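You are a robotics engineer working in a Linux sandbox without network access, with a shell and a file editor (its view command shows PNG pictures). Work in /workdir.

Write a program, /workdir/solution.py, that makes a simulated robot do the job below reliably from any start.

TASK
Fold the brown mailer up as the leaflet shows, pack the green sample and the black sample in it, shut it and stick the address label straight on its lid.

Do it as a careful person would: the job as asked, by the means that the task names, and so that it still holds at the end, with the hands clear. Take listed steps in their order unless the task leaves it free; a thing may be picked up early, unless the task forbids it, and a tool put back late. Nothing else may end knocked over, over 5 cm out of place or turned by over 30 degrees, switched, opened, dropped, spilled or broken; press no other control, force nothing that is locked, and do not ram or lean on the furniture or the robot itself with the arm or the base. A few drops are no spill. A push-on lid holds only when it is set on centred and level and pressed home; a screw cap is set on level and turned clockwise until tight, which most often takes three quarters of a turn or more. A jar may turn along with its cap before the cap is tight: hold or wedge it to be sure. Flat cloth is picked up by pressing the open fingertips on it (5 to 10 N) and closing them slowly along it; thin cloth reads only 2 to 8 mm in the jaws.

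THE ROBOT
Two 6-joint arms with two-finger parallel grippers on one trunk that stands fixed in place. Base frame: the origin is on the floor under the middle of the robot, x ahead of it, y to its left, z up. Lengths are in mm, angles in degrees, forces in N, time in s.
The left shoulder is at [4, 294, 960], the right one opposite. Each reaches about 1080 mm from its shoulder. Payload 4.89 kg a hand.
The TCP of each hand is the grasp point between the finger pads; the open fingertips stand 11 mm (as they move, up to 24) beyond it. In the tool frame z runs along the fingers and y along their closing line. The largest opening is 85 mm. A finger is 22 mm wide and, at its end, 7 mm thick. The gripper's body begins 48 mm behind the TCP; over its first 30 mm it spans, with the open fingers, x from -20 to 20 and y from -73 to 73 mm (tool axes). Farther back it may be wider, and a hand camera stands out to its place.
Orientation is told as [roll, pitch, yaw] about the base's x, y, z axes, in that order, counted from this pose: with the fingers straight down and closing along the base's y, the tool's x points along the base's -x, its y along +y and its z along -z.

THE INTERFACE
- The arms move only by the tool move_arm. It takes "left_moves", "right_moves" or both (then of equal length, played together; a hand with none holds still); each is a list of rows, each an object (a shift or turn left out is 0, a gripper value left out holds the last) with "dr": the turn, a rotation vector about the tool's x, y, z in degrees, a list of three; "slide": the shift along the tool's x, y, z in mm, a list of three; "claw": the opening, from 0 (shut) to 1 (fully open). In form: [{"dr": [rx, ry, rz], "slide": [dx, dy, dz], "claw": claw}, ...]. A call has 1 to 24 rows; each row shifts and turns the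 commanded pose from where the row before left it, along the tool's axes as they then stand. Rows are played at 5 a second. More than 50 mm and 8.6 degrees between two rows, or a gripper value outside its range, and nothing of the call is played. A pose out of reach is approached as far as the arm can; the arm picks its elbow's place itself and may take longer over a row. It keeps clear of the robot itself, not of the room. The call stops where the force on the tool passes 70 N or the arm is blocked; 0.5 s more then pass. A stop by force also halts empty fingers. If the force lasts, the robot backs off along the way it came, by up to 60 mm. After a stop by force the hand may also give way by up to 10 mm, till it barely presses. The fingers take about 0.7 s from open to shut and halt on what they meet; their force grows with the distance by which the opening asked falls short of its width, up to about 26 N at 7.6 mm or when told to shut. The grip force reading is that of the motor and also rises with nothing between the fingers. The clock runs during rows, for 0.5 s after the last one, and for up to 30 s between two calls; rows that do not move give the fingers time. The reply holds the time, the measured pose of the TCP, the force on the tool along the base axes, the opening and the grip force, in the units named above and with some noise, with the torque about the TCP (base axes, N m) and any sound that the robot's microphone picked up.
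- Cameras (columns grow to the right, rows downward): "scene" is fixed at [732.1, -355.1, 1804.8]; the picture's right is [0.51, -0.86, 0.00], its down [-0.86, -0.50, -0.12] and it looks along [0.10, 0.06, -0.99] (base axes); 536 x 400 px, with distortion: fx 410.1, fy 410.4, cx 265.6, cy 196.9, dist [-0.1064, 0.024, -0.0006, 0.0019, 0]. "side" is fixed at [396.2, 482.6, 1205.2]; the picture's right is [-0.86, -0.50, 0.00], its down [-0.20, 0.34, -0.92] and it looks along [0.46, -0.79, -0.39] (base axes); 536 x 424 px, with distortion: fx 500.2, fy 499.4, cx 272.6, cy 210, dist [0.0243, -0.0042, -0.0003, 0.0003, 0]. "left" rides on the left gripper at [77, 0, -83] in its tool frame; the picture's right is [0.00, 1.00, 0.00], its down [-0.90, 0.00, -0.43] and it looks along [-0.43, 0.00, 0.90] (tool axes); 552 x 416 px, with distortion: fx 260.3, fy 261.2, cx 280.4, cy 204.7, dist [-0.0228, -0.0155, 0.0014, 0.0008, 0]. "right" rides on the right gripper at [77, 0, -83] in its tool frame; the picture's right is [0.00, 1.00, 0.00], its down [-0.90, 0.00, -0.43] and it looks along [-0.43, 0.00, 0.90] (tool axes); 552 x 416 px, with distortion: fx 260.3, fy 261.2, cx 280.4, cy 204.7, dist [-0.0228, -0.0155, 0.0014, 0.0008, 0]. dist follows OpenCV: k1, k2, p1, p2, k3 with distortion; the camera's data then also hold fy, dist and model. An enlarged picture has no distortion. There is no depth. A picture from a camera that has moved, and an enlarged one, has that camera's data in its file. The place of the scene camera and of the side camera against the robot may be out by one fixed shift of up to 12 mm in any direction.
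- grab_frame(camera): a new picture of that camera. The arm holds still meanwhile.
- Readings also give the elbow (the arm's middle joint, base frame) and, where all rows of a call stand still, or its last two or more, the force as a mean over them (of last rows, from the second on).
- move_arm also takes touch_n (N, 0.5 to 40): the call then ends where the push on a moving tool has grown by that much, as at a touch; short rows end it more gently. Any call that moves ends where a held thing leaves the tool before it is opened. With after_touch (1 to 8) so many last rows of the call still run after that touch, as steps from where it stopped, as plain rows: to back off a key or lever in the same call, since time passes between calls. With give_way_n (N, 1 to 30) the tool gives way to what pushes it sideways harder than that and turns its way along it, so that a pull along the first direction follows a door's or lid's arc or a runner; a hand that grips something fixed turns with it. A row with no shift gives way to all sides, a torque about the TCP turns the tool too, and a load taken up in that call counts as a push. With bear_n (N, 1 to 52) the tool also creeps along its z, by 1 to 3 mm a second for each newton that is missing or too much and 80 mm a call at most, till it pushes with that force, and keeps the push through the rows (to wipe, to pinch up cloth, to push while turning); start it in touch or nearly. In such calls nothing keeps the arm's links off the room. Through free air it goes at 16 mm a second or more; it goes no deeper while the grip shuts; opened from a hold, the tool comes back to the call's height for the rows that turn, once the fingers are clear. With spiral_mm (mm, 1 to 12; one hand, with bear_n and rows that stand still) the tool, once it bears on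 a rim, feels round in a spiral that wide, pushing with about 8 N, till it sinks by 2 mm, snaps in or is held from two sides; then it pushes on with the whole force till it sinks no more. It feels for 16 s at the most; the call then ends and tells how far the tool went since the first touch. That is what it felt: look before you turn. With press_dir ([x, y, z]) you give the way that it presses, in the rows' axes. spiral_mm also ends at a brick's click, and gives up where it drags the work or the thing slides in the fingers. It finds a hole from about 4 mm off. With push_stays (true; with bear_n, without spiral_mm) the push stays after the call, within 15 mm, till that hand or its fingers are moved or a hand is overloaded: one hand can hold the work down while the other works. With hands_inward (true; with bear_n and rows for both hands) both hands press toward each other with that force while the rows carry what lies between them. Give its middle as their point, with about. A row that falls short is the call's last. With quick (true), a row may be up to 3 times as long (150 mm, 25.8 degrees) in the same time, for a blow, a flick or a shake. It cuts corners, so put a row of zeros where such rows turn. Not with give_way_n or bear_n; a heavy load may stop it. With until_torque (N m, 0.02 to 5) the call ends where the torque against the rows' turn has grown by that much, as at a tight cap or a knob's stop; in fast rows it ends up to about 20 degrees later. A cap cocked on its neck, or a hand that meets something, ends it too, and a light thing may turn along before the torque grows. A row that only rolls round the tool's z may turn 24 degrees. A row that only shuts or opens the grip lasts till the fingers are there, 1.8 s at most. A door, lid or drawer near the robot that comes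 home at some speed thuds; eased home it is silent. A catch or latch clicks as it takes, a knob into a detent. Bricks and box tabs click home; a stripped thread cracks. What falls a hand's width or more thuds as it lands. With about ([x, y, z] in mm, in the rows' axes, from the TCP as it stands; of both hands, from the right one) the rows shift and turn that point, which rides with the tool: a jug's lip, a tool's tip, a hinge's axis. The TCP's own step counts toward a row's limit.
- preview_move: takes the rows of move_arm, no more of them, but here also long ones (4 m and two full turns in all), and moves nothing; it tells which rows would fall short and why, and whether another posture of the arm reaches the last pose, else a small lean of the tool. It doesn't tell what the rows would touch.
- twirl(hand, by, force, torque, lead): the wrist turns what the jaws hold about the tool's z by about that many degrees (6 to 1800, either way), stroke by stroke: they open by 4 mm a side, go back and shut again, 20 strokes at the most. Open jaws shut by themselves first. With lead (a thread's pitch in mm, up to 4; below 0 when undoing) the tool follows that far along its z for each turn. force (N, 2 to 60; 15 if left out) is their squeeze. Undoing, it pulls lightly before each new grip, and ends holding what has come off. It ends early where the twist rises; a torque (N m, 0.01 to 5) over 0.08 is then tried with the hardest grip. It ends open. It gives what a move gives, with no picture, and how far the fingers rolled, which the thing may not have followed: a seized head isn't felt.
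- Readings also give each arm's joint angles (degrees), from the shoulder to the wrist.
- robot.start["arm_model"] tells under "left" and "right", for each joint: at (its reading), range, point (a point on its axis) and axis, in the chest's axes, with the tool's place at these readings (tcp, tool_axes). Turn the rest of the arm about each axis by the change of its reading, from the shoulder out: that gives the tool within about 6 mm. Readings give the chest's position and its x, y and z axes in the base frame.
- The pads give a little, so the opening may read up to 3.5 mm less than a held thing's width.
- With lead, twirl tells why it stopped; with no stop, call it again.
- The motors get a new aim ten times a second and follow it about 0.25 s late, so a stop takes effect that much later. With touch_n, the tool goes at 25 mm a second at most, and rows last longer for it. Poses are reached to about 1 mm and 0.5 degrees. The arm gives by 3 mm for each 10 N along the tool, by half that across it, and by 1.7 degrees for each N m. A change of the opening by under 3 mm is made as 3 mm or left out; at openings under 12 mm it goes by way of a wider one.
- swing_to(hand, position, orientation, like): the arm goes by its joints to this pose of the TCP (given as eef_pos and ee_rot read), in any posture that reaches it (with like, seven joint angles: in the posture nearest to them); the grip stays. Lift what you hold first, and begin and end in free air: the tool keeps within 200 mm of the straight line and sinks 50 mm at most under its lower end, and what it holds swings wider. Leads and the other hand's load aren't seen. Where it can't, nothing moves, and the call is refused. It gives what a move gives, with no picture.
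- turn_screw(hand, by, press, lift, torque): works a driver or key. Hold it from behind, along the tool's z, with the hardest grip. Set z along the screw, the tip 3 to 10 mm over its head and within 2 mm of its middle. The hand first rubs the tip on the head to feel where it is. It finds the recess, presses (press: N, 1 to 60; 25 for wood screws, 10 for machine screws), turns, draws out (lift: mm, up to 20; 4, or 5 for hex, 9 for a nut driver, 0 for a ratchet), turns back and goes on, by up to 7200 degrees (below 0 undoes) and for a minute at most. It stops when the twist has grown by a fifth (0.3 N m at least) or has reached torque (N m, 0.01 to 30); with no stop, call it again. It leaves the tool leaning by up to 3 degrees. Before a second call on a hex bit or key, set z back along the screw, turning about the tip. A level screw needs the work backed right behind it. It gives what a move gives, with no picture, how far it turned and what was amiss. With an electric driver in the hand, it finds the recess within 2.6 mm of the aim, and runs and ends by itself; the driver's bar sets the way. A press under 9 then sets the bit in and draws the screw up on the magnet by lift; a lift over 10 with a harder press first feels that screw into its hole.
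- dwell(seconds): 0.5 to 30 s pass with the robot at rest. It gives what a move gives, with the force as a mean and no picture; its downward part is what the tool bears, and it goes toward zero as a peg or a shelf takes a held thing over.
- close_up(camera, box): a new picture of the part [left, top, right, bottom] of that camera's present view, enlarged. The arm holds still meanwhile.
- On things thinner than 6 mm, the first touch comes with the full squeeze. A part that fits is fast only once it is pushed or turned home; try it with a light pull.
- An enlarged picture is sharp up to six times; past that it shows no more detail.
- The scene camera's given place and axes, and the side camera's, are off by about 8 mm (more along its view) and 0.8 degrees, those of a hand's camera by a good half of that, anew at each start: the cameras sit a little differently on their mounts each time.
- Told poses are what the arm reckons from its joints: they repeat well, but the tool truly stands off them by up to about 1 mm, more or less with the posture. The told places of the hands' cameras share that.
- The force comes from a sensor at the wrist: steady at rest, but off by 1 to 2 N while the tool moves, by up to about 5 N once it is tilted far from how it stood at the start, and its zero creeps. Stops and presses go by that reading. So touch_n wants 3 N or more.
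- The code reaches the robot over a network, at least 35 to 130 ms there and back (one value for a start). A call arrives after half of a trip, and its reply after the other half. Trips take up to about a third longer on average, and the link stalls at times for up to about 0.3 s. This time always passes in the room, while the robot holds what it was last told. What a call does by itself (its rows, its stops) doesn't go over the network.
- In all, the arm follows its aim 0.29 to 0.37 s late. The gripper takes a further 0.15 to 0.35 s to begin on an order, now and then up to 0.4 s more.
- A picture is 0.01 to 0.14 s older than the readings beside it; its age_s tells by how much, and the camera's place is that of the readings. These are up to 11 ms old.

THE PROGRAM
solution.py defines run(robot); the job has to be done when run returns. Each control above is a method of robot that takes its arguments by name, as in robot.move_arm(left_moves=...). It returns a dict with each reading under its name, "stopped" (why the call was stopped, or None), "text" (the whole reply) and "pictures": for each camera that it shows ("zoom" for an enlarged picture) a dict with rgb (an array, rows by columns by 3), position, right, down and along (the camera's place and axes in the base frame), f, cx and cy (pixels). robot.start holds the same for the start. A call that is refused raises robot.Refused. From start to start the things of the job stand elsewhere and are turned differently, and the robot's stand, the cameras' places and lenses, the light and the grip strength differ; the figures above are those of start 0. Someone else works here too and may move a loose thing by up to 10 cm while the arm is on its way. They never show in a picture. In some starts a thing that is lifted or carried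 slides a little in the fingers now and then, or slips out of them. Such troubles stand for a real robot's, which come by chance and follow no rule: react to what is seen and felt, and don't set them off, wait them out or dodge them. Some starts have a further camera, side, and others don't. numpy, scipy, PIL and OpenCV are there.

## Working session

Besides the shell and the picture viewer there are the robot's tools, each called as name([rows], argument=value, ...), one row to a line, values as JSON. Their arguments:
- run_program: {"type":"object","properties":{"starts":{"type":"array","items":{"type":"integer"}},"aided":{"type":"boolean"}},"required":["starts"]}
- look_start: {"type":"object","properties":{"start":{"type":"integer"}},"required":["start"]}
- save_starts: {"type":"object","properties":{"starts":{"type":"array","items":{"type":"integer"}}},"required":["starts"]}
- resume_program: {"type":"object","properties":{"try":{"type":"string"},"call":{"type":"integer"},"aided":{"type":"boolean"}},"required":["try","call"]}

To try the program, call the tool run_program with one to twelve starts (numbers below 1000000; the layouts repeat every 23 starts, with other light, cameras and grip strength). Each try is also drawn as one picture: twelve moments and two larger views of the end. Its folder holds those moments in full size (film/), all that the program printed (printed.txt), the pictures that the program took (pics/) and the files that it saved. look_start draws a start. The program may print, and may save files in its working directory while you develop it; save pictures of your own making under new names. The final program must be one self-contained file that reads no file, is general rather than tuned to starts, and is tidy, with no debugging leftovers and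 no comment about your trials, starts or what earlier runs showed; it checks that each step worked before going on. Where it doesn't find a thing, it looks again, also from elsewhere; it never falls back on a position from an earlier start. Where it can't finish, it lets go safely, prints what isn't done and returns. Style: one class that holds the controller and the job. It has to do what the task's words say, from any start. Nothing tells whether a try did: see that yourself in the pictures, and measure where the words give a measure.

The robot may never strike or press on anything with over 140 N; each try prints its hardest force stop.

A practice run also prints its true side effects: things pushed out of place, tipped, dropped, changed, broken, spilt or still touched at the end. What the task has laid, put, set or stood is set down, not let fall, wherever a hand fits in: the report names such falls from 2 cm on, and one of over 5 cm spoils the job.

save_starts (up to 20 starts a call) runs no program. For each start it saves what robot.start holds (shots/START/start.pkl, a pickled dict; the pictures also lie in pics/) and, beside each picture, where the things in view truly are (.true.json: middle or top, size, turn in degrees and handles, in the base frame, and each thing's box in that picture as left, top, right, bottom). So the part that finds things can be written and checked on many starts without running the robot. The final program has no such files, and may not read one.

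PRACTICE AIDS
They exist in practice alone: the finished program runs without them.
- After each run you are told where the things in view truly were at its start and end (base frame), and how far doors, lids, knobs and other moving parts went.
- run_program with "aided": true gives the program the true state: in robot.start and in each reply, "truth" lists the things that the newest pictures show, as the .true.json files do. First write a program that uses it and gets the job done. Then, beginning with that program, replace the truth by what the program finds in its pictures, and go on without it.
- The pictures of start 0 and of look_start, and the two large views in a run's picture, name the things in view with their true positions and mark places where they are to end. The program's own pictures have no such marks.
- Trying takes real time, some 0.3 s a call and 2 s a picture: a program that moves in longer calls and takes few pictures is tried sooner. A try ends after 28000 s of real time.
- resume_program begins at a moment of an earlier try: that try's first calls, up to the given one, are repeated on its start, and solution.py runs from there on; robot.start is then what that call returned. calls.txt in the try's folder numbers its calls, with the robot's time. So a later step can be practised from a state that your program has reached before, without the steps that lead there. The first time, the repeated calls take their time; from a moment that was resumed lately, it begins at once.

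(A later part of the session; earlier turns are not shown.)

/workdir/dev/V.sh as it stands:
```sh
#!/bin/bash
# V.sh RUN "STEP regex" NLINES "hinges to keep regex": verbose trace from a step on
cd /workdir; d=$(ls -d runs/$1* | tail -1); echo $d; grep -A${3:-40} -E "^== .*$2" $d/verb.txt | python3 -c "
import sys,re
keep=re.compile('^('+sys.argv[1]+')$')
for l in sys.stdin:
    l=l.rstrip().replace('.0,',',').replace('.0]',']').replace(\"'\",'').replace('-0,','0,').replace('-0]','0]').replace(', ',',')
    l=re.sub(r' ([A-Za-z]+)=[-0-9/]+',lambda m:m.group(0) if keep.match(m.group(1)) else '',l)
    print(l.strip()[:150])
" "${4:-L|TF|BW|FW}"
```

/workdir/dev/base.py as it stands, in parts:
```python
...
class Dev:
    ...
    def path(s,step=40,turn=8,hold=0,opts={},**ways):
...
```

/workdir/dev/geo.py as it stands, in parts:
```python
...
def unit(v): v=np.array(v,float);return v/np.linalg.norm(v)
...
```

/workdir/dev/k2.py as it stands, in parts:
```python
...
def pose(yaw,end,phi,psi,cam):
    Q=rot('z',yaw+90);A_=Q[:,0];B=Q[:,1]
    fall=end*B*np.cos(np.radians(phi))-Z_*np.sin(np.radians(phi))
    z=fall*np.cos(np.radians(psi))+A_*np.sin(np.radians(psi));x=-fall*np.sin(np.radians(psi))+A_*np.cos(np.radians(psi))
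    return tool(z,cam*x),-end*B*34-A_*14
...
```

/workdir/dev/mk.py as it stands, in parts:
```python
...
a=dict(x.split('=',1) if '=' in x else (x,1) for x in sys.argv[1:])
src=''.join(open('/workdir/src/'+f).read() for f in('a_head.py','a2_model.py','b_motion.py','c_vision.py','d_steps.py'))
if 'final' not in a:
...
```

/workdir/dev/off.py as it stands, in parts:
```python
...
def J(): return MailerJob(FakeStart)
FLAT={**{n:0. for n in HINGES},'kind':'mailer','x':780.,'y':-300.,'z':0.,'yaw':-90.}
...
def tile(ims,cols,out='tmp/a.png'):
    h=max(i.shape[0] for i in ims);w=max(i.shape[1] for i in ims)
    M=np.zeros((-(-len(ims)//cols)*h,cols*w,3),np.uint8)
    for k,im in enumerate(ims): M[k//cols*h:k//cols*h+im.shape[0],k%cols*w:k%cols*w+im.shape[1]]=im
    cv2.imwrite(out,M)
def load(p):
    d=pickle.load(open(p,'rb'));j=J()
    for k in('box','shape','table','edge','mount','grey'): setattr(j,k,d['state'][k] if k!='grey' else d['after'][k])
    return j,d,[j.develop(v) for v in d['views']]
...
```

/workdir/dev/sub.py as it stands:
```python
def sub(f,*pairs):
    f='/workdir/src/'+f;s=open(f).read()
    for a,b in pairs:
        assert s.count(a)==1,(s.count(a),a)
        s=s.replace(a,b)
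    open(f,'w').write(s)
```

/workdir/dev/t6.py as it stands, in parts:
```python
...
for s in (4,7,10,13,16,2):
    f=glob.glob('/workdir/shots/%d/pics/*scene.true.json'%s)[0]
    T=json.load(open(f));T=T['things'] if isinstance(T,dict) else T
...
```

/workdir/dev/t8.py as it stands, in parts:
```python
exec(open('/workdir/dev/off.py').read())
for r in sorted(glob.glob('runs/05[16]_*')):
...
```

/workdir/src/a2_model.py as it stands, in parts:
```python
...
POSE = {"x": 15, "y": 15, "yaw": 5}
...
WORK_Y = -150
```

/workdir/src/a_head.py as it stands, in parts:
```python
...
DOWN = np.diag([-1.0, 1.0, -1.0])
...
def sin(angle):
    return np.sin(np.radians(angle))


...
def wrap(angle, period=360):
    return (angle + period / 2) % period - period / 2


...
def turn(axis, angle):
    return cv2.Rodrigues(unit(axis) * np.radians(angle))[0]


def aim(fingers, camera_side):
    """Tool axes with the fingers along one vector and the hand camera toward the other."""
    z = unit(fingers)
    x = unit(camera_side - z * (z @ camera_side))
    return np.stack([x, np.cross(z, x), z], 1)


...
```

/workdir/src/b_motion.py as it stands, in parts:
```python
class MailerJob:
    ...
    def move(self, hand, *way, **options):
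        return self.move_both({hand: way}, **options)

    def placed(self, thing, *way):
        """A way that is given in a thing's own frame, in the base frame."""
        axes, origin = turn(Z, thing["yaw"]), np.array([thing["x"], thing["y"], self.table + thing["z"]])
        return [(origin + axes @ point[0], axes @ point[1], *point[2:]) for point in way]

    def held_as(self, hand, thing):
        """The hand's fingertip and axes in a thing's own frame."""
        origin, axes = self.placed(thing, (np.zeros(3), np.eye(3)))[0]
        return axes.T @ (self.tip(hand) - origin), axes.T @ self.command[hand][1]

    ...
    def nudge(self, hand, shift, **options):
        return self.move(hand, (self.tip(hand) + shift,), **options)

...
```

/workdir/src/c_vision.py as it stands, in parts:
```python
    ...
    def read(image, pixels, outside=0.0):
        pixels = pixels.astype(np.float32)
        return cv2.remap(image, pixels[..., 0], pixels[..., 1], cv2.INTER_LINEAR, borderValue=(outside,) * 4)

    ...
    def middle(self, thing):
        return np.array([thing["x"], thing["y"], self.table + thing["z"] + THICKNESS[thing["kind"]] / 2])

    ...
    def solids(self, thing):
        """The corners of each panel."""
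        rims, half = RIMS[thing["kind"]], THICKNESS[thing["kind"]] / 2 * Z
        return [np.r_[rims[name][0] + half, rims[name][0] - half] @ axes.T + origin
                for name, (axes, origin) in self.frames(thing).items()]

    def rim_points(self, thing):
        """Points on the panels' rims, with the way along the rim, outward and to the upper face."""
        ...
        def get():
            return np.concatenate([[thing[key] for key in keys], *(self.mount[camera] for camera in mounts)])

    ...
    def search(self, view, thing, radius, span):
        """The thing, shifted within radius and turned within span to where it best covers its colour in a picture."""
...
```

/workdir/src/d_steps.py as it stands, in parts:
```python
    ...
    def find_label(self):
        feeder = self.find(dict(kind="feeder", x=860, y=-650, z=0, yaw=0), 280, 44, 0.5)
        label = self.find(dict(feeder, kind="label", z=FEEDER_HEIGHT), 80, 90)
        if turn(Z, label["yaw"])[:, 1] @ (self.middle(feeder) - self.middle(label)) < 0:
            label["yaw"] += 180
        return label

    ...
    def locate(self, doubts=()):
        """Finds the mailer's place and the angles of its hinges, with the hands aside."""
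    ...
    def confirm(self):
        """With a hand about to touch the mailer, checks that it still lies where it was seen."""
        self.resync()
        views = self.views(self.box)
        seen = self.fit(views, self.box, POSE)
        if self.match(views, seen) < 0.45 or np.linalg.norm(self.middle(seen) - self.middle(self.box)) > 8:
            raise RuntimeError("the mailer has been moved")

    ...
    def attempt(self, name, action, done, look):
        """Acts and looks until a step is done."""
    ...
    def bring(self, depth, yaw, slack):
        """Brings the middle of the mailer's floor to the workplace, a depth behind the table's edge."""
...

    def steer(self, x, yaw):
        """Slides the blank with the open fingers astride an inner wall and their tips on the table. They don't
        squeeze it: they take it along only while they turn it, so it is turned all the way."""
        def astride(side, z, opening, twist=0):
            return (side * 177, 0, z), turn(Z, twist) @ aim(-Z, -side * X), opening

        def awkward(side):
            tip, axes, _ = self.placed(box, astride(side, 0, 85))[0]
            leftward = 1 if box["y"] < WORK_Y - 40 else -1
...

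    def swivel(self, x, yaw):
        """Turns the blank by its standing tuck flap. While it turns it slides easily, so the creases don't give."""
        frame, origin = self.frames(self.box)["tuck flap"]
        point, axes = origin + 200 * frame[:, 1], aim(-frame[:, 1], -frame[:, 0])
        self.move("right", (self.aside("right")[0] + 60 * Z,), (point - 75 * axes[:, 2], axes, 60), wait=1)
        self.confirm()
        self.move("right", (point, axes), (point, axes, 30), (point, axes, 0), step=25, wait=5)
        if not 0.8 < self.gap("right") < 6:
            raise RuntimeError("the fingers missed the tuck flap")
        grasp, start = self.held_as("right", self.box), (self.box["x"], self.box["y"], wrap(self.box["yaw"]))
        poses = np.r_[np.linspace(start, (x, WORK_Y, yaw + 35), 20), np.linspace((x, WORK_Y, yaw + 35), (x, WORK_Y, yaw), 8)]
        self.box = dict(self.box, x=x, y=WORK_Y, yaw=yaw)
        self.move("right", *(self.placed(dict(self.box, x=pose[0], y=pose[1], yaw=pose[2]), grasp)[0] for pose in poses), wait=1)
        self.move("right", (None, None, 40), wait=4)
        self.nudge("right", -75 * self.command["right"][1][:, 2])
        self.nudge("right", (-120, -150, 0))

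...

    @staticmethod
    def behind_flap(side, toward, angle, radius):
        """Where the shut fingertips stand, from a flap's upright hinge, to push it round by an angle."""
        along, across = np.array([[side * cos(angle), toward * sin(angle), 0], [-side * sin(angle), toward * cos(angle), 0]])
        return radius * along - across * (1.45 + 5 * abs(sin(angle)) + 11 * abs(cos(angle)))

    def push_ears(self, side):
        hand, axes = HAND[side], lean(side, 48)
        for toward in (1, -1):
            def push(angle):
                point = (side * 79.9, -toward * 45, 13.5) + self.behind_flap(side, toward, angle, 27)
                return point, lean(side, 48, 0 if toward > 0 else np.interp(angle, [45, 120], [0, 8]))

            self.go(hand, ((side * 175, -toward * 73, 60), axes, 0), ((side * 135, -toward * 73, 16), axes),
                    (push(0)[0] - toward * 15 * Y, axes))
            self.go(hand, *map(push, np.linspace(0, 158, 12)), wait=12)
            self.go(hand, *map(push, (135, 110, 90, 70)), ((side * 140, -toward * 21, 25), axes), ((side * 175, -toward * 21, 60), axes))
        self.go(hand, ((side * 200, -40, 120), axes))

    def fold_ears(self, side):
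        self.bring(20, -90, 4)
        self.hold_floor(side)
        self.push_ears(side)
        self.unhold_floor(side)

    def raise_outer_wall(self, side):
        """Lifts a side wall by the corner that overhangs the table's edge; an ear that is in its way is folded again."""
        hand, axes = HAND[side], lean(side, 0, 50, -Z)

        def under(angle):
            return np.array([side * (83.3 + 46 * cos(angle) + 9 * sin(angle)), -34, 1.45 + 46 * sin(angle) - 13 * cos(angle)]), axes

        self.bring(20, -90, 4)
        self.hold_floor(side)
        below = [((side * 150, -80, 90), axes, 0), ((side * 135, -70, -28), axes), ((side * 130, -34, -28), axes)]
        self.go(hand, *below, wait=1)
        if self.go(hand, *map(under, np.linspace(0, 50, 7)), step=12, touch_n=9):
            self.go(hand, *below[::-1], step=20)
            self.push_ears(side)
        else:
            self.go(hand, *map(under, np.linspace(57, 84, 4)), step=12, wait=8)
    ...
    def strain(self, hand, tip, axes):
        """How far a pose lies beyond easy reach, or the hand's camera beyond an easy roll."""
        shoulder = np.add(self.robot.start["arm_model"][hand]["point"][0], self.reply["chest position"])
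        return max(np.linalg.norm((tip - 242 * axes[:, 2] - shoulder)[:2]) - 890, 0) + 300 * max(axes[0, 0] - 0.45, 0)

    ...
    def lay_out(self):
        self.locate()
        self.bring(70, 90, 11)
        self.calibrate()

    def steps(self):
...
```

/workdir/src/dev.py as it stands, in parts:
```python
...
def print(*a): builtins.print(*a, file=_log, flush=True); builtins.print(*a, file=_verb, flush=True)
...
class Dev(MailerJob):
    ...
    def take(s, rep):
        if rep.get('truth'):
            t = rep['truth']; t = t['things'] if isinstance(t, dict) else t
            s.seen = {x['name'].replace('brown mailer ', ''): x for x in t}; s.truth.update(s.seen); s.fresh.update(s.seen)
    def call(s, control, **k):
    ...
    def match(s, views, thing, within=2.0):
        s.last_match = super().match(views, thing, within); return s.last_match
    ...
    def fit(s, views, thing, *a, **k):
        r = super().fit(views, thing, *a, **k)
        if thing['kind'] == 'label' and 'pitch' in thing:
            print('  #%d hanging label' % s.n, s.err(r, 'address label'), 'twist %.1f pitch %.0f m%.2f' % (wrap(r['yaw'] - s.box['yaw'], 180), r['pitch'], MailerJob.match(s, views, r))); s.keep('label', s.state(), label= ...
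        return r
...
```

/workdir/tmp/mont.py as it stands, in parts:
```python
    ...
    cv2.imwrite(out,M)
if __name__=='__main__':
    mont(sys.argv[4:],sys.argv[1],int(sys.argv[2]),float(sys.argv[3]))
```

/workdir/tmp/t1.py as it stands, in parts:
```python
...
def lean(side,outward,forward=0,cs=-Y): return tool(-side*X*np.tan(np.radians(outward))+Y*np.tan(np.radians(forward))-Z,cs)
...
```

```bash
cd /workdir; dev/V.sh 060_start69 "lay the" 36 "XX" | cut -c1-120; dev/V.sh 060_start67 "lay the" 50 "XX" | grep -v "^#.*l: " | cut -c1-120
```

```text
runs/060_start69
== #50 t71 lay the blank out
#51 {l: [-2,-4,0]} [0,0] [731 -270 731 y-95 t0]
#54 t74 locate d83 y-270 yaw-95.0 err(-0.1 0.2 0.0) m0.98
#55 {r: [0,1,1]} [85,0] [731 -270 731 y-95 t0]
#59 {r: [0,1,1]} [85,0] [731 -270 731 y-95 t0]
#60 {r: [0,0,2]} [85,0] [731 -270 731 y-95 t0]
#61 {r: [1,0,0]} [80.5,0] [731 -270 731 y-95 t0]
#62 {r: [0,0,4]} [80.8,0] [731 -270 731 y-95 t0]
#63 {r: [-3,2,5]} [81.2,0] [735 -270 731 y-101 t0]
#64 text: stopped in row 5 (right hand): the held thing left the tool; the commanded pose is now the measured one
#64 {r: [0,1,2]} [81.2,0] [735 -258 732 y-107 t0]
#65 {r: [-2,-1,6]} [81.2,0] [736 -252 732 y-110 t0]
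#66 {r: [1,4,5]} [80.8,0] [706 -288 732 y-126 t0]
#67 {r: [3,4,7]} [80.8,0] [624 -327 732 y-132 t0]
Moving the mailer: the blank didnt follow the fingers
#71 {r: [1,0,0]} [80.1,0] [623 -328 732 y-132 t0]
#72 {r: [0,0,0]} [80.1,0] [623 -328 732 y-132 t0]
#73 {r: [1,2,0]} [0,0] [623 -328 732 y-132 t0]
#74 {l: [-2,-4,0]} [0,0] [623 -328 732 y-132 t0]
#75 {r: [1,2,0]} [0,0] [623 -328 732 y-132 t0]
#80 t112 locate d-26 y-328 yaw-131.7 err(-0.7 -0.1 0.3) m0.92
#81 {r: [0,0,1]} [85,0] [623 -328 732 y-132 t0]
#85 {r: [0,1,1]} [85,0] [623 -328 732 y-132 t0]
#86 {r: [0,1,2]} [85,0] [623 -328 732 y-132 t0]
#87 {r: [1,1,1]} [80.5,0] [623 -328 732 y-132 t0]
#88 {r: [-1,0,6]} [80.8,0] [623 -328 732 y-132 t0]
#89 {r: [-1,1,6]} [80.8,0] [626 -330 731 y-138 t0]
#90 text: stopped in row 4 (right hand): the held thing left the tool; the commanded pose is now the measured one
#90 {r: [0,1,1]} [80.5,0] [628 -326 731 y-142 t0]
#91 {r: [-2,0,6]} [81.2,0] [629 -326 731 y-143 t0]
#92 {r: [-2,0,6]} [81.2,0] [629 -326 731 y-143 t0]
#93 {r: [1,2,6]} [80.8,0] [623 -328 731 y-143 t0]
Moving the mailer: the blank didnt follow the fingers
#97 text: heard: thud,thud
#97 {r: [0,1,1]} [80.1,0] [382 -325 9 y-64 t177]
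#98 {r: [-1,1,0]} [80.1,0] [382 -325 2 y-64 t180]
#99 {r: [1,1,1]} [0,0] [382 -325 2 y-64 t180]
runs/060_start67
== #50 t69 lay the blank out
#51 {r: [1,1,-1]} [0,0] [757 -318 731 y-72 t0]
#54 t74 locate d109 y-318 yaw-71.7 err(-0.8 -0.2 0.3) m0.98
#55 {r: [0,0,1]} [85.3,0] [757 -318 731 y-72 t0]
#59 {r: [0,0,1]} [85.3,0] [757 -318 731 y-72 t0]
#60 {r: [0,0,1]} [85.3,0] [757 -318 731 y-72 t0]
#61 {r: [0,0,0]} [79.9,0] [757 -318 732 y-71 t0]
#62 {r: [0,0,5]} [80.3,0] [757 -318 732 y-71 t0]
#63 {r: [-4,1,10]} [80.6,0] [761 -319 731 y-101 t0]
#64 text: stopped in row 5 (right hand): the held thing left the tool; the commanded pose is now the measured one
#64 {r: [1,1,3]} [80.6,0] [763 -316 732 y-104 t0]
#65 {r: [-2,0,8]} [81.4,0] [764 -315 732 y-105 t0]
#66 text: stopped in row 1 (right hand): the held thing left the tool; the commanded pose is now the measured one
#66 {r: [1,1,1]} [80.3,0] [764 -315 732 y-105 t0]
#67 {r: [1,1,4]} [80.6,0] [706 -395 732 y-101 t0]
#68 {r: [1,2,4]} [80.6,0] [672 -429 732 y-91 t0]
Moving the mailer: the blank didnt follow the fingers
#72 {r: [0,0,1]} [79.9,0] [671 -431 732 y-91 t0]
#73 {r: [0,0,0]} [79.9,0] [671 -431 732 y-91 t0]
#74 {r: [1,1,-1]} [0,0] [671 -431 732 y-91 t0]
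#76 {r: [1,1,-1]} [0,0] [671 -431 732 y-91 t0]
#81 t116 locate d22 y-432 yaw-90.9 err(-1.8 -0.6 0.1) m0.94
#82 {r: [0,0,1]} [85,0] [671 -431 732 y-91 t0]
#86 {r: [0,1,1]} [85,0] [671 -431 732 y-91 t0]
#87 {r: [-1,1,2]} [85,0] [671 -431 732 y-91 t0]
#88 {r: [0,0,2]} [80.3,0] [671 -431 732 y-91 t0]
#89 {r: [0,0,6]} [80.6,0] [671 -431 732 y-91 t0]
#90 {r: [0,1,9]} [80.3,0] [665 -433 732 y-104 t0]
#91 text: stopped in row 5 (right hand): the held thing left the tool; the commanded pose is now the measured one
#91 {r: [0,2,4]} [79.6,0] [669 -420 732 y-109 t0]
#92 {r: [-5,0,9]} [79.9,0] [674 -418 732 y-112 t0]
#93 {r: [2,-2,8]} [79.9,0] [674 -418 732 y-112 t0]
#94 {r: [4,5,10]} [79.2,0] [672 -419 732 y-111 t0]
Moving the mailer: the blank didnt follow the fingers
#98 {r: [0,1,1]} [80.3,0] [671 -419 732 y-111 t0]
#99 {r: [1,0,0]} [79.9,0] [671 -419 732 y-111 t0]
#100 {r: [1,2,0]} [0,0] [671 -419 732 y-111 t0]
#102 {r: [1,2,0]} [0,0] [671 -419 732 y-111 t0]
#107 t155 locate d22 y-420 yaw-110.6 err(-1.7 -0.9 0.4) m0.95
#108 {r: [0,0,0]} [85.3,0] [671 -419 732 y-111 t0]
#112 {r: [0,0,1]} [85.3,0] [671 -419 732 y-111 t0]
#113 {r: [0,1,2]} [85.3,0] [671 -419 732 y-111 t0]
#114 {r: [0,0,1]} [80.3,0] [671 -419 732 y-111 t0]
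#115 {r: [0,0,5]} [80.6,0] [671 -419 732 y-111 t0]
#116 {r: [-3,3,6]} [82.1,0] [674 -421 732 y-116 t0]
#117 text: stopped in row 9 (right hand): the held thing left the tool; the commanded pose is now the measured one
#117 {r: [0,0,2]} [81.4,0] [683 -372 732 y-133 t0]
#118 {r: [2,-1,5]} [80.6,0] [706 -191 732 y172 t0]
#119 {r: [1,-2,6]} [80.6,0] [710 -158 732 y162 t0]
```

View /workdir/runs/060_start69/film.png

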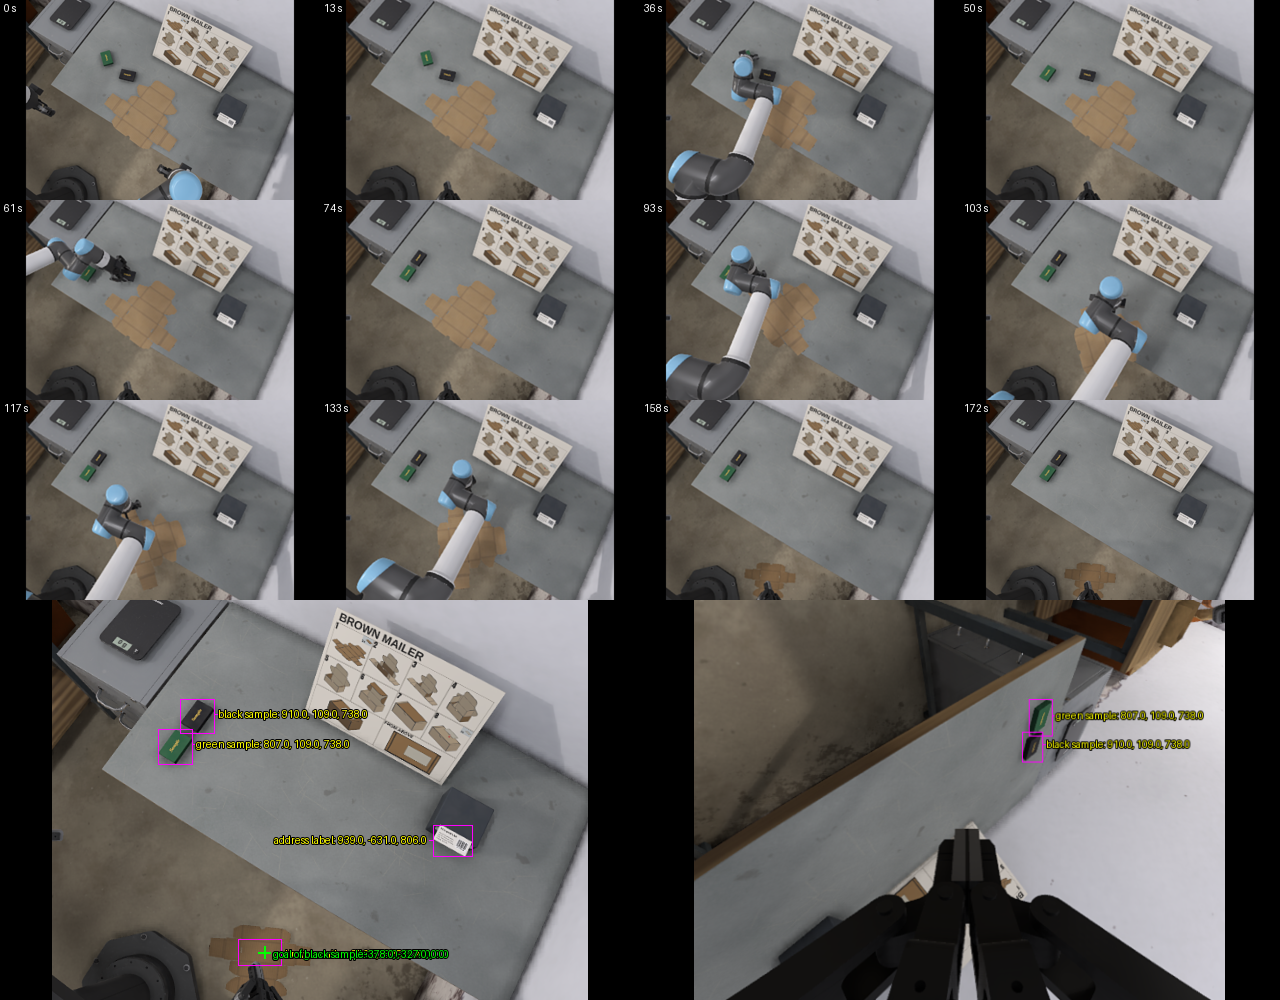

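```bash
cd /workdir; cat > dev/t9.py <<'EOF'
exec(open('/workdir/dev/off.py').read())
import re
j=J()
def truth(s):
    f=glob.glob('/workdir/shots/%d/pics/*scene.true.json'%s)[0]
    T=json.load(open(f));T=T['things'] if isinstance(T,dict) else T
    return {x['name']:x for x in T}
edges={}
for f in glob.glob('runs/0[456]*/log.txt'):
    m=re.findall(r'edge (\d+)',open(f).read())
    if m and int(m[-1])>0: edges[int(f.split('start')[1].split('/')[0])%23]=int(m[-1])
def layout(s):
    T=truth(s);m=T['brown mailer'];l=T['address label']
    box=dict(FLAT,x=m['centre'][0],y=m['centre'][1],yaw=m['yaw'])
    c=np.array(l['centre'][:2])+63.4*turn(Z,l['yaw'])[:2,1]
    return box,dict(kind='feeder',x=c[0],y=c[1],z=0,yaw=l['yaw']),edges.get(s,0)
def dist(P,fd,lab=True):
    q=(P[:,:2]-(fd['x'],fd['y']))@turn(Z,fd['yaw'])[:2,:2]
    def d(cx,cy,hx,hy): 
        a=abs(q-(cx,cy))-(hx,hy); return (np.linalg.norm(np.maximum(a,0),axis=1)+np.minimum(a.max(1),0)).min()
    return min(d(0,0,60,59),d(0,-63.4,42.5,20) if lab else 1e9)
if __name__=='__main__':
  ims=[]
  for s in range(23):
    box,fd,e=layout(s)
    side=min((1,-1),key=lambda sd:j.placed(box,((sd*177,0,0),DOWN))[0][0][1])
    P=np.array([j.placed(box,((side*(168+a),b,0),DOWN))[0][0] for a in(-20,0,20) for b in np.linspace(-73,73,15)])
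    tip=j.placed(box,((side*168,0,0),DOWN))[0][0]
    print(s,'edge',e,'yaw %.0f'%box['yaw'],'depth %.0f'%(box['x']-e),'y',box['y'],'tip',tip[:2],'tip depth %.0f'%(tip[0]-e),'hand-feeder %.0f'%dist(P,fd),'blank-feeder %.0f'%dist(j.rim_points(box)[:,0],fd,False))
    im=np.full((330,220,3),255,np.uint8);px=lambda p:np.c_[(p[:,0]-520)*.35,(200-p[:,1])*.33].astype(np.int32)
    for sol in j.solids(box): cv2.fillConvexPoly(im,cv2.convexHull(px(sol)),(90,140,190))
    cv2.fillConvexPoly(im,cv2.convexHull(px(j.solids(fd)[0])),(60,60,60));cv2.polylines(im,[cv2.convexHull(px(P))],True,(0,0,255))
    cv2.polylines(im,[px(np.array([[e,200],[e,-800]]))],False,(255,0,0));cv2.putText(im,str(s),(5,20),0,.6,(0,0,0));ims.append(im[40:,:200])
  tile(ims,8)
EOF
rm -f tmp/a.png; python3 dev/t9.py
```

```text
0 edge 648 yaw -95 depth 83 y -270.0 tip [ 716.4 -437.4] tip depth 68 hand-feeder 181 blank-feeder 179
1 edge 598 yaw 65 depth 176 y -383.0 tip [ 703.  -535.3] tip depth 105 hand-feeder 55 blank-feeder 57
2 edge 596 yaw 138 depth 160 y -356.0 tip [ 880.8 -468.4] tip depth 285 hand-feeder 100 blank-feeder 44
3 edge 594 yaw -88 depth 142 y -434.0 tip [ 741.9 -601.9] tip depth 148 hand-feeder -5 blank-feeder 26
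4 edge 643 yaw 80 depth 187 y -401.0 tip [ 800.8 -566.4] tip depth 158 hand-feeder 12 blank-feeder 15
5 edge 598 yaw -92 depth 108 y -347.0 tip [ 700.1 -514.9] tip depth 102 hand-feeder 57 blank-feeder 100
6 edge 598 yaw 1 depth 165 y -319.0 tip [ 595.  -321.9] tip depth -3 hand-feeder 306 blank-feeder 182
7 edge 598 yaw 94 depth 169 y -244.0 tip [ 778.7 -411.6] tip depth 181 hand-feeder 188 blank-feeder 169
8 edge 599 yaw -85 depth 118 y -356.0 tip [ 731.6 -523.4] tip depth 133 hand-feeder -16 blank-feeder 7
9 edge 598 yaw -106 depth 162 y -276.0 tip [ 713.7 -437.5] tip depth 116 hand-feeder 85 blank-feeder 98
10 edge 598 yaw -103 depth 120 y -495.0 tip [ 680.2 -658.7] tip depth 82 hand-feeder 71 blank-feeder 4
11 edge 598 yaw -82 depth 156 y -308.0 tip [ 777.4 -474.4] tip depth 179 hand-feeder 74 blank-feeder 57
12 edge 598 yaw -124 depth 161 y -317.0 tip [ 665.1 -456.3] tip depth 67 hand-feeder 145 blank-feeder 62
13 edge 649 yaw -128 depth 158 y -414.0 tip [ 703.6 -546.4] tip depth 55 hand-feeder 91 blank-feeder -2
14 edge 598 yaw -118 depth 171 y -366.0 tip [ 690.1 -514.3] tip depth 92 hand-feeder 103 blank-feeder 54
15 edge 598 yaw -101 depth 125 y -459.0 tip [ 690.9 -623.9] tip depth 93 hand-feeder 36 blank-feeder 44
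16 edge 598 yaw -100 depth 85 y -422.0 tip [ 653.8 -587.4] tip depth 56 hand-feeder 26 blank-feeder 7
17 edge 599 yaw -111 depth 139 y -375.0 tip [ 677.8 -531.8] tip depth 79 hand-feeder 85 blank-feeder 40
18 edge 599 yaw -98 depth 93 y -381.0 tip [ 668.6 -547.4] tip depth 70 hand-feeder 21 blank-feeder 31
19 edge 599 yaw 67 depth 133 y -298.0 tip [ 666.4 -452.6] tip depth 67 hand-feeder 59 blank-feeder 76
20 edge 598 yaw -103 depth 121 y -304.0 tip [ 681.2 -467.7] tip depth 83 hand-feeder 110 blank-feeder 118
21 edge 648 yaw -72 depth 109 y -318.0 tip [ 808.9 -477.8] tip depth 161 hand-feeder 26 blank-feeder 53
22 edge 598 yaw -113 depth 159 y -310.0 tip [ 691.4 -464.6] tip depth 93 hand-feeder 134 blank-feeder 120
```

View /workdir/tmp/a.png

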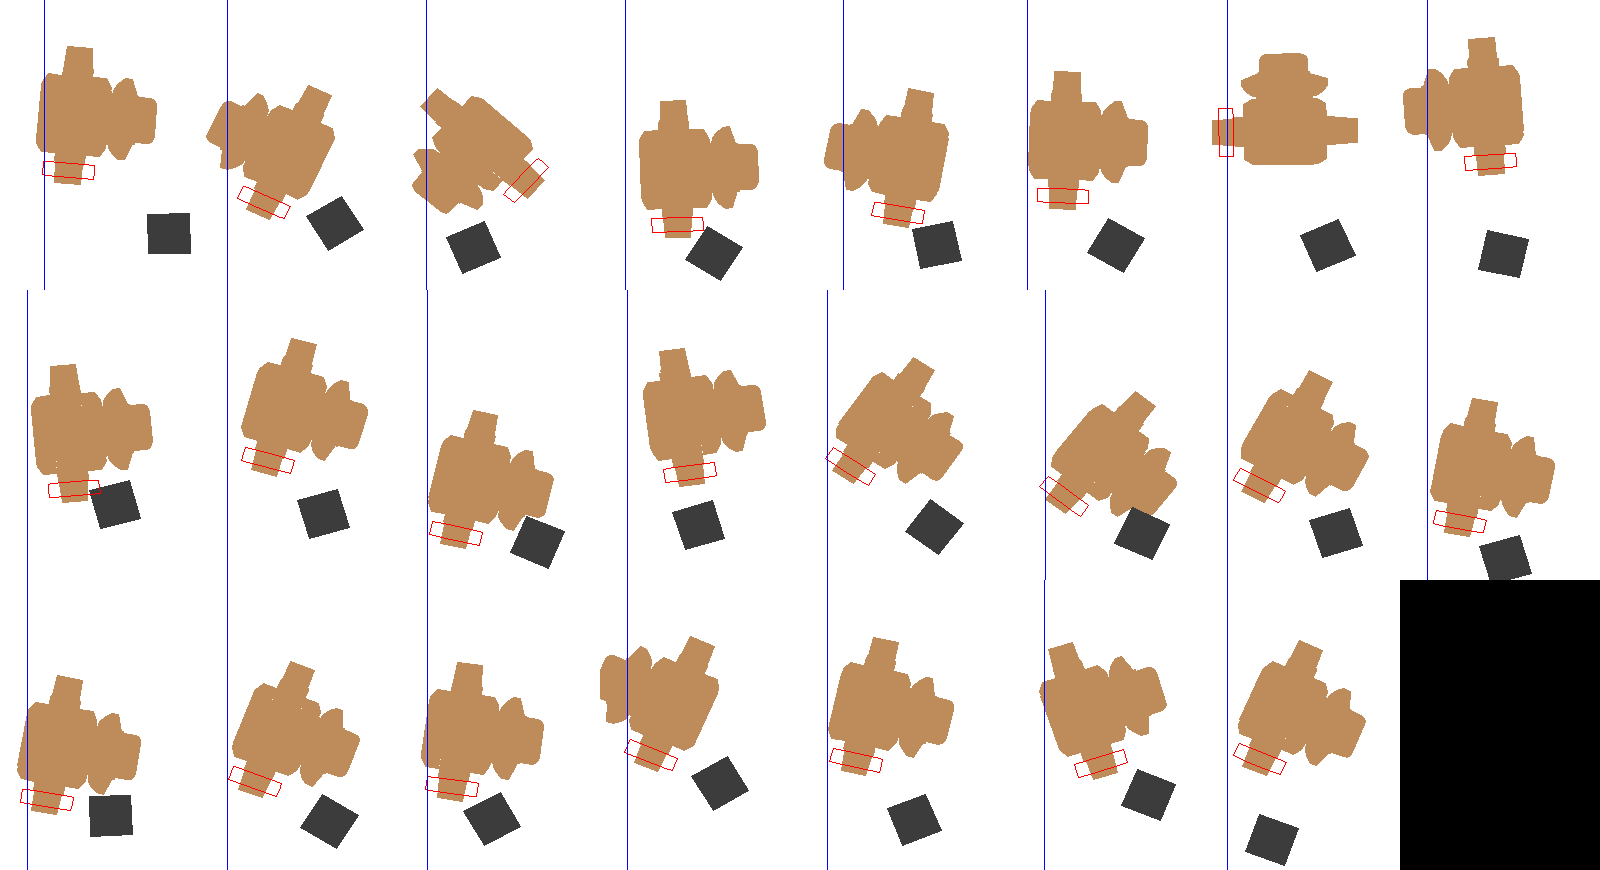

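```bash
cd /workdir && cat > dev/t10.py <<'EOF'
__name__='x';exec(open('/workdir/dev/t9.py').read())
prof=[(0,50,11),(20,52,11),(37,57,12),(50,66,14),(59,73,20),(75,73,20),(89,73,20)]
for s in (3,4,8,15,16,18,21,1):
    box,fd,e=layout(s)
    side=min((1,-1),key=lambda sd:j.placed(box,((sd*177,0,0),DOWN))[0][0][1]);out=[]
    for u,tilt in((160,0),(165,15),(165,25),(160,25),(160,32)):
        A=lean(-side,tilt,0,-side*X);P=[]
        for z in np.arange(0,80,5):
            for a,w,t in prof:
                for sx in(-1,1):
                    for b in np.linspace(-w,w,9):
                        p=np.array([side*u,0,z+11*sin(tilt)])+A@(sx*t,b,-a)
                        if p[2]<78:P.append(j.placed(box,(p,DOWN))[0][0])
        out.append('%.0f'%dist(np.array(P),fd))
    print(s,out)
EOF
python3 dev/t10.py; grep -c "left the tool" runs/060*/log.txt runs/056*/log.txt | tr '\n' ' '; for d in runs/060* runs/056*; do awk '/^== .*lay the/{f=1} /^== .*back wall$/{f=0} f&&/left the tool/{n++} END{printf "%d ", n}' $d/log.txt; done
```

```text
3 ['-1', '5', '6', '9', '10']
4 ['20', '30', '33', '38', '38']
8 ['-8', '-0', '1', '5', '6']
15 ['44', '53', '59', '63', '64']
16 ['28', '26', '25', '26', '28']
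18 ['28', '37', '45', '49', '50']
21 ['35', '41', '41', '46', '47']
1 ['56', '56', '55', '55', '55']
runs/060_start57/log.txt:7 runs/060_start63/log.txt:4 runs/060_start64/log.txt:4 runs/060_start66/log.txt:3 runs/060_start67/log.txt:8 runs/060_start68/log.txt:3 runs/060_start69/log.txt:2 runs/060_start76/log.txt:3 runs/056_start50/log.txt:2 runs/056_start52/log.txt:1 runs/056_start54/log.txt:2 runs/056_start56/log.txt:2 runs/056_start59/log.txt:1 runs/056_start60/log.txt:1 runs/056_start61/log.txt:7 runs/056_start62/log.txt:3 2 0 2 0 4 0 2 0 2 0 1 0 1 0 1 0 
```

```bash
cd /workdir && python3 - <<'EOF'
import sys; sys.path.insert(0,'dev')
from sub import sub
s=open('src/d_steps.py').read()
a=s.index("    def steer(self, x, yaw):"); b=s.index("    def swivel(")
new='''    @staticmethod
    def astride(side, z, opening, twist=0, reach=177):
        return (side * reach, 0, z), turn(Z, twist) @ aim(-Z, -side * X), opening

    def easier_flap(self, toward):
        """The side whose inner wall is on the table and in reach, and else lies more toward a direction."""
        def awkward(side):
            tip, axes, _ = self.placed(self.box, self.astride(side, 0, 85))[0]
            return self.strain("right", tip, axes) + 5 * max(self.edge + 25 - tip[0], 0) - tip @ toward / 6

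        return min((1, -1), key=awkward)

    def fork(self, side, reach):
        """Sets the open fingers astride an inner wall of the blank, with their tips on the table. They don't squeeze
        it: they take it along where they push it, shift it sideways or turn it, and would slip off in a straight pull."""
        def lower(z, opening, **options):
            return self.move("right", *self.placed(self.box, self.astride(side, z, opening, 0, reach)), **options)

        lower(130, 85)
        lower(40, 85, wait=1)
        self.confirm()
        lower(10, 85, wait=1)
        if not lower(-8, 85, step=3, touch_n=6) or self.tip("right")[2] > self.table + 2:
            raise RuntimeError("the fingers didn't come down on the table beside the blank")
        self.table = self.tip("right")[2]
        lower(1, 80, wait=4)
        lower(-2.2, 80, wait=1)

    def unfork(self, twist):
        self.move("right", (self.tip("right") + 4 * Z, turn(Z, twist) @ self.command["right"][1], 85), wait=3)
        self.nudge("right", 130 * Z)

    def shove(self):
        """Pushes the blank toward the workplace. If the feeder leaves no room for the hand, shifts it clear of that instead."""
        shift = np.array([self.edge + 100 - self.box["x"], WORK_Y - 25 - self.box["y"], 0])
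        side, label = self.easier_flap(-unit(shift)), self.find_label()
        hand = [self.placed(self.box, ((side * 188, v, 0), DOWN))[0][0] for v in range(-75, 76, 15)]
        twist = 0
        if (abs((hand - self.middle(label)) @ turn(Z, label["yaw"])[:, :2] - (0, 52)) < (68, 80)).all(1).any():
            side, twist = -side, -12
            shift = turn(Z, self.box["yaw"] + 60) @ (side * 55 * X)
        self.fork(side, 168)
        self.move("right", *self.placed(self.box, self.astride(side, -2.2, 80, twist, 168 if twist else 155)), step=6)
        self.box = dict(self.box, x=self.box["x"] + shift[0], y=self.box["y"] + shift[1])
        self.nudge("right", shift, step=8, wait=1)
        self.unfork(-twist / 2)

    def steer(self, x, yaw):
        """Turns the blank, and brings it the last bit of the way while it turns."""
        def sweep(grasp, start, end):
            count = int(max(abs(end[2] - start[2]) / 3, np.hypot(end[0] - start[0], end[1] - start[1]) / 8)) + 2
            poses = [dict(box, x=pose[0], y=pose[1], yaw=pose[2] + offset) for pose in np.linspace(start, end, count)]
            self.box = poses[-1]
            self.move("right", *(self.placed(pose, grasp)[0] for pose in poses), step=30, wait=1)

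        box, side = dict(self.box), self.easier_flap(Y + 0.4 * X)
        bearing, goal = wrap(box["yaw"] + 90 - 90 * side), wrap(yaw + 90 - 90 * side)
        offset, first, last = box["yaw"] - bearing, -1 if bearing > -20 else 1, np.sign(goal)
        self.fork(side, 177)
        turned = box["x"], box["y"], np.clip(bearing, -85, 85) + 8 * first
        arrived = x, WORK_Y, np.clip(turned[2] + first * max(15, np.hypot(x - box["x"], WORK_Y - box["y"])), -50, 50)
        sweep(self.astride(side, -2.2, 80, 10 * first), (box["x"], box["y"], bearing), turned)
        sweep(self.astride(side, -2.2, 80, 10 * first), turned, arrived)
        sweep(self.astride(side, -2.2, 80, 10 * last), arrived, (x, WORK_Y, goal - 30 * last))
        views = self.views(self.box, 80)[:2]
        seen = self.fit(views, self.search(views[0], self.box, 40, 12), POSE)
        point, axes = self.held_as("right", seen)
        if self.match(views, seen) < 0.5 or abs(point[1]) > 12 or side * point[0] > 205:
            raise RuntimeError("the blank didn't follow the fingers")
        sweep((point, axes), (seen["x"], seen["y"], seen["yaw"] - offset), (x, WORK_Y, goal))
        self.unfork(-6 * last)

'''
open('src/d_steps.py','w').write(s[:a]+new+s[b:])
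sub('d_steps.py',("""        self.locate()
        self.bring(70, 90, 11)
""","""        self.locate()
        self.attempt("Pushing the blank", self.shove, lambda: abs(self.box["y"] - WORK_Y + 10) < 45, self.locate)
        self.bring(70, 90, 11)
"""))
EOF
cat > dev/t10.py <<'EOF'
__name__='x';exec(open('/workdir/dev/t9.py').read())
for s in range(23):
    box,fd,e=layout(s);j.box=box;j.edge=e;l=truth(s)['address label'];label=dict(kind='label',x=l['centre'][0],y=l['centre'][1],z=75,yaw=l['yaw'])
    shift = np.array([e + 100 - box["x"], WORK_Y - 25 - box["y"], 0]);side=j.easier_flap(-unit(shift));out=[]
    for k in range(2):
        hand = [j.placed(box, ((side * 188, v, 0), DOWN))[0][0] for v in range(-75, 76, 15)]
        m=(abs((hand - j.middle(label)) @ turn(Z, label["yaw"])[:, :2] - (0, 52))-(68,80)).max(1).min()
        out.append(round(m))
        if m>=0:break
        d=turn(Z, box["yaw"] + 60) @ (-side * 55 * X);box=dict(box,x=box['x']+d[0],y=box['y']+d[1]);out.append(d[:2])
    e_=turn(Z,box['yaw'])[:,0]*side
    j.box=dict(box,x=e+100,y=-175);sd=j.easier_flap(Y+.4*X)
    print(s,'side',side,'off-axis %.0f'%np.degrees(np.arccos(-e_@unit(shift))),out,'| steer side',sd,'bearing %.0f goal %.0f'%(wrap(box["yaw"] + 90 - 90 * sd), wrap(180 - 90 * sd)))
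EOF
python3 dev/t10.py
```

```text
0 side 1 off-axis 5 [119] | steer side -1 bearing 85 goal -90
1 side -1 off-axis 45 [24] | steer side 1 bearing 65 goal 90
2 side -1 off-axis 30 [90] | steer side -1 bearing -42 goal -90
3 side 1 off-axis 7 [-23, array([-48.6,  25.8]), 25] | steer side -1 bearing 92 goal -90
4 side -1 off-axis 31 [4] | steer side 1 bearing 80 goal 90
5 side 1 off-axis 5 [41] | steer side -1 bearing 88 goal -90
6 side 1 off-axis 67 [159] | steer side 1 bearing 1 goal 90
7 side -1 off-axis 41 [156] | steer side 1 bearing 94 goal 90
8 side 1 off-axis 1 [-25, array([-49.8,  23.2]), 11] | steer side -1 bearing 95 goal -90
9 side 1 off-axis 48 [76] | steer side -1 bearing 74 goal -90
10 side 1 off-axis 17 [56] | steer side -1 bearing 77 goal -90
11 side 1 off-axis 15 [61] | steer side -1 bearing 98 goal -90
12 side -1 off-axis 123 [288] | steer side -1 bearing 56 goal -90
13 side -1 off-axis 128 [271] | steer side -1 bearing 52 goal -90
14 side 1 off-axis 48 [68] | steer side -1 bearing 62 goal -90
15 side 1 off-axis 16 [28] | steer side -1 bearing 79 goal -90
16 side 1 off-axis 7 [20] | steer side -1 bearing 80 goal -90
17 side 1 off-axis 32 [75] | steer side -1 bearing 69 goal -90
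18 side 1 off-axis 6 [12] | steer side -1 bearing 82 goal -90
19 side -1 off-axis 38 [34] | steer side 1 bearing 67 goal 90
20 side 1 off-axis 22 [101] | steer side -1 bearing 77 goal -90
21 side 1 off-axis 14 [2] | steer side -1 bearing 108 goal -90
22 side 1 off-axis 47 [126] | steer side -1 bearing 67 goal -90
```

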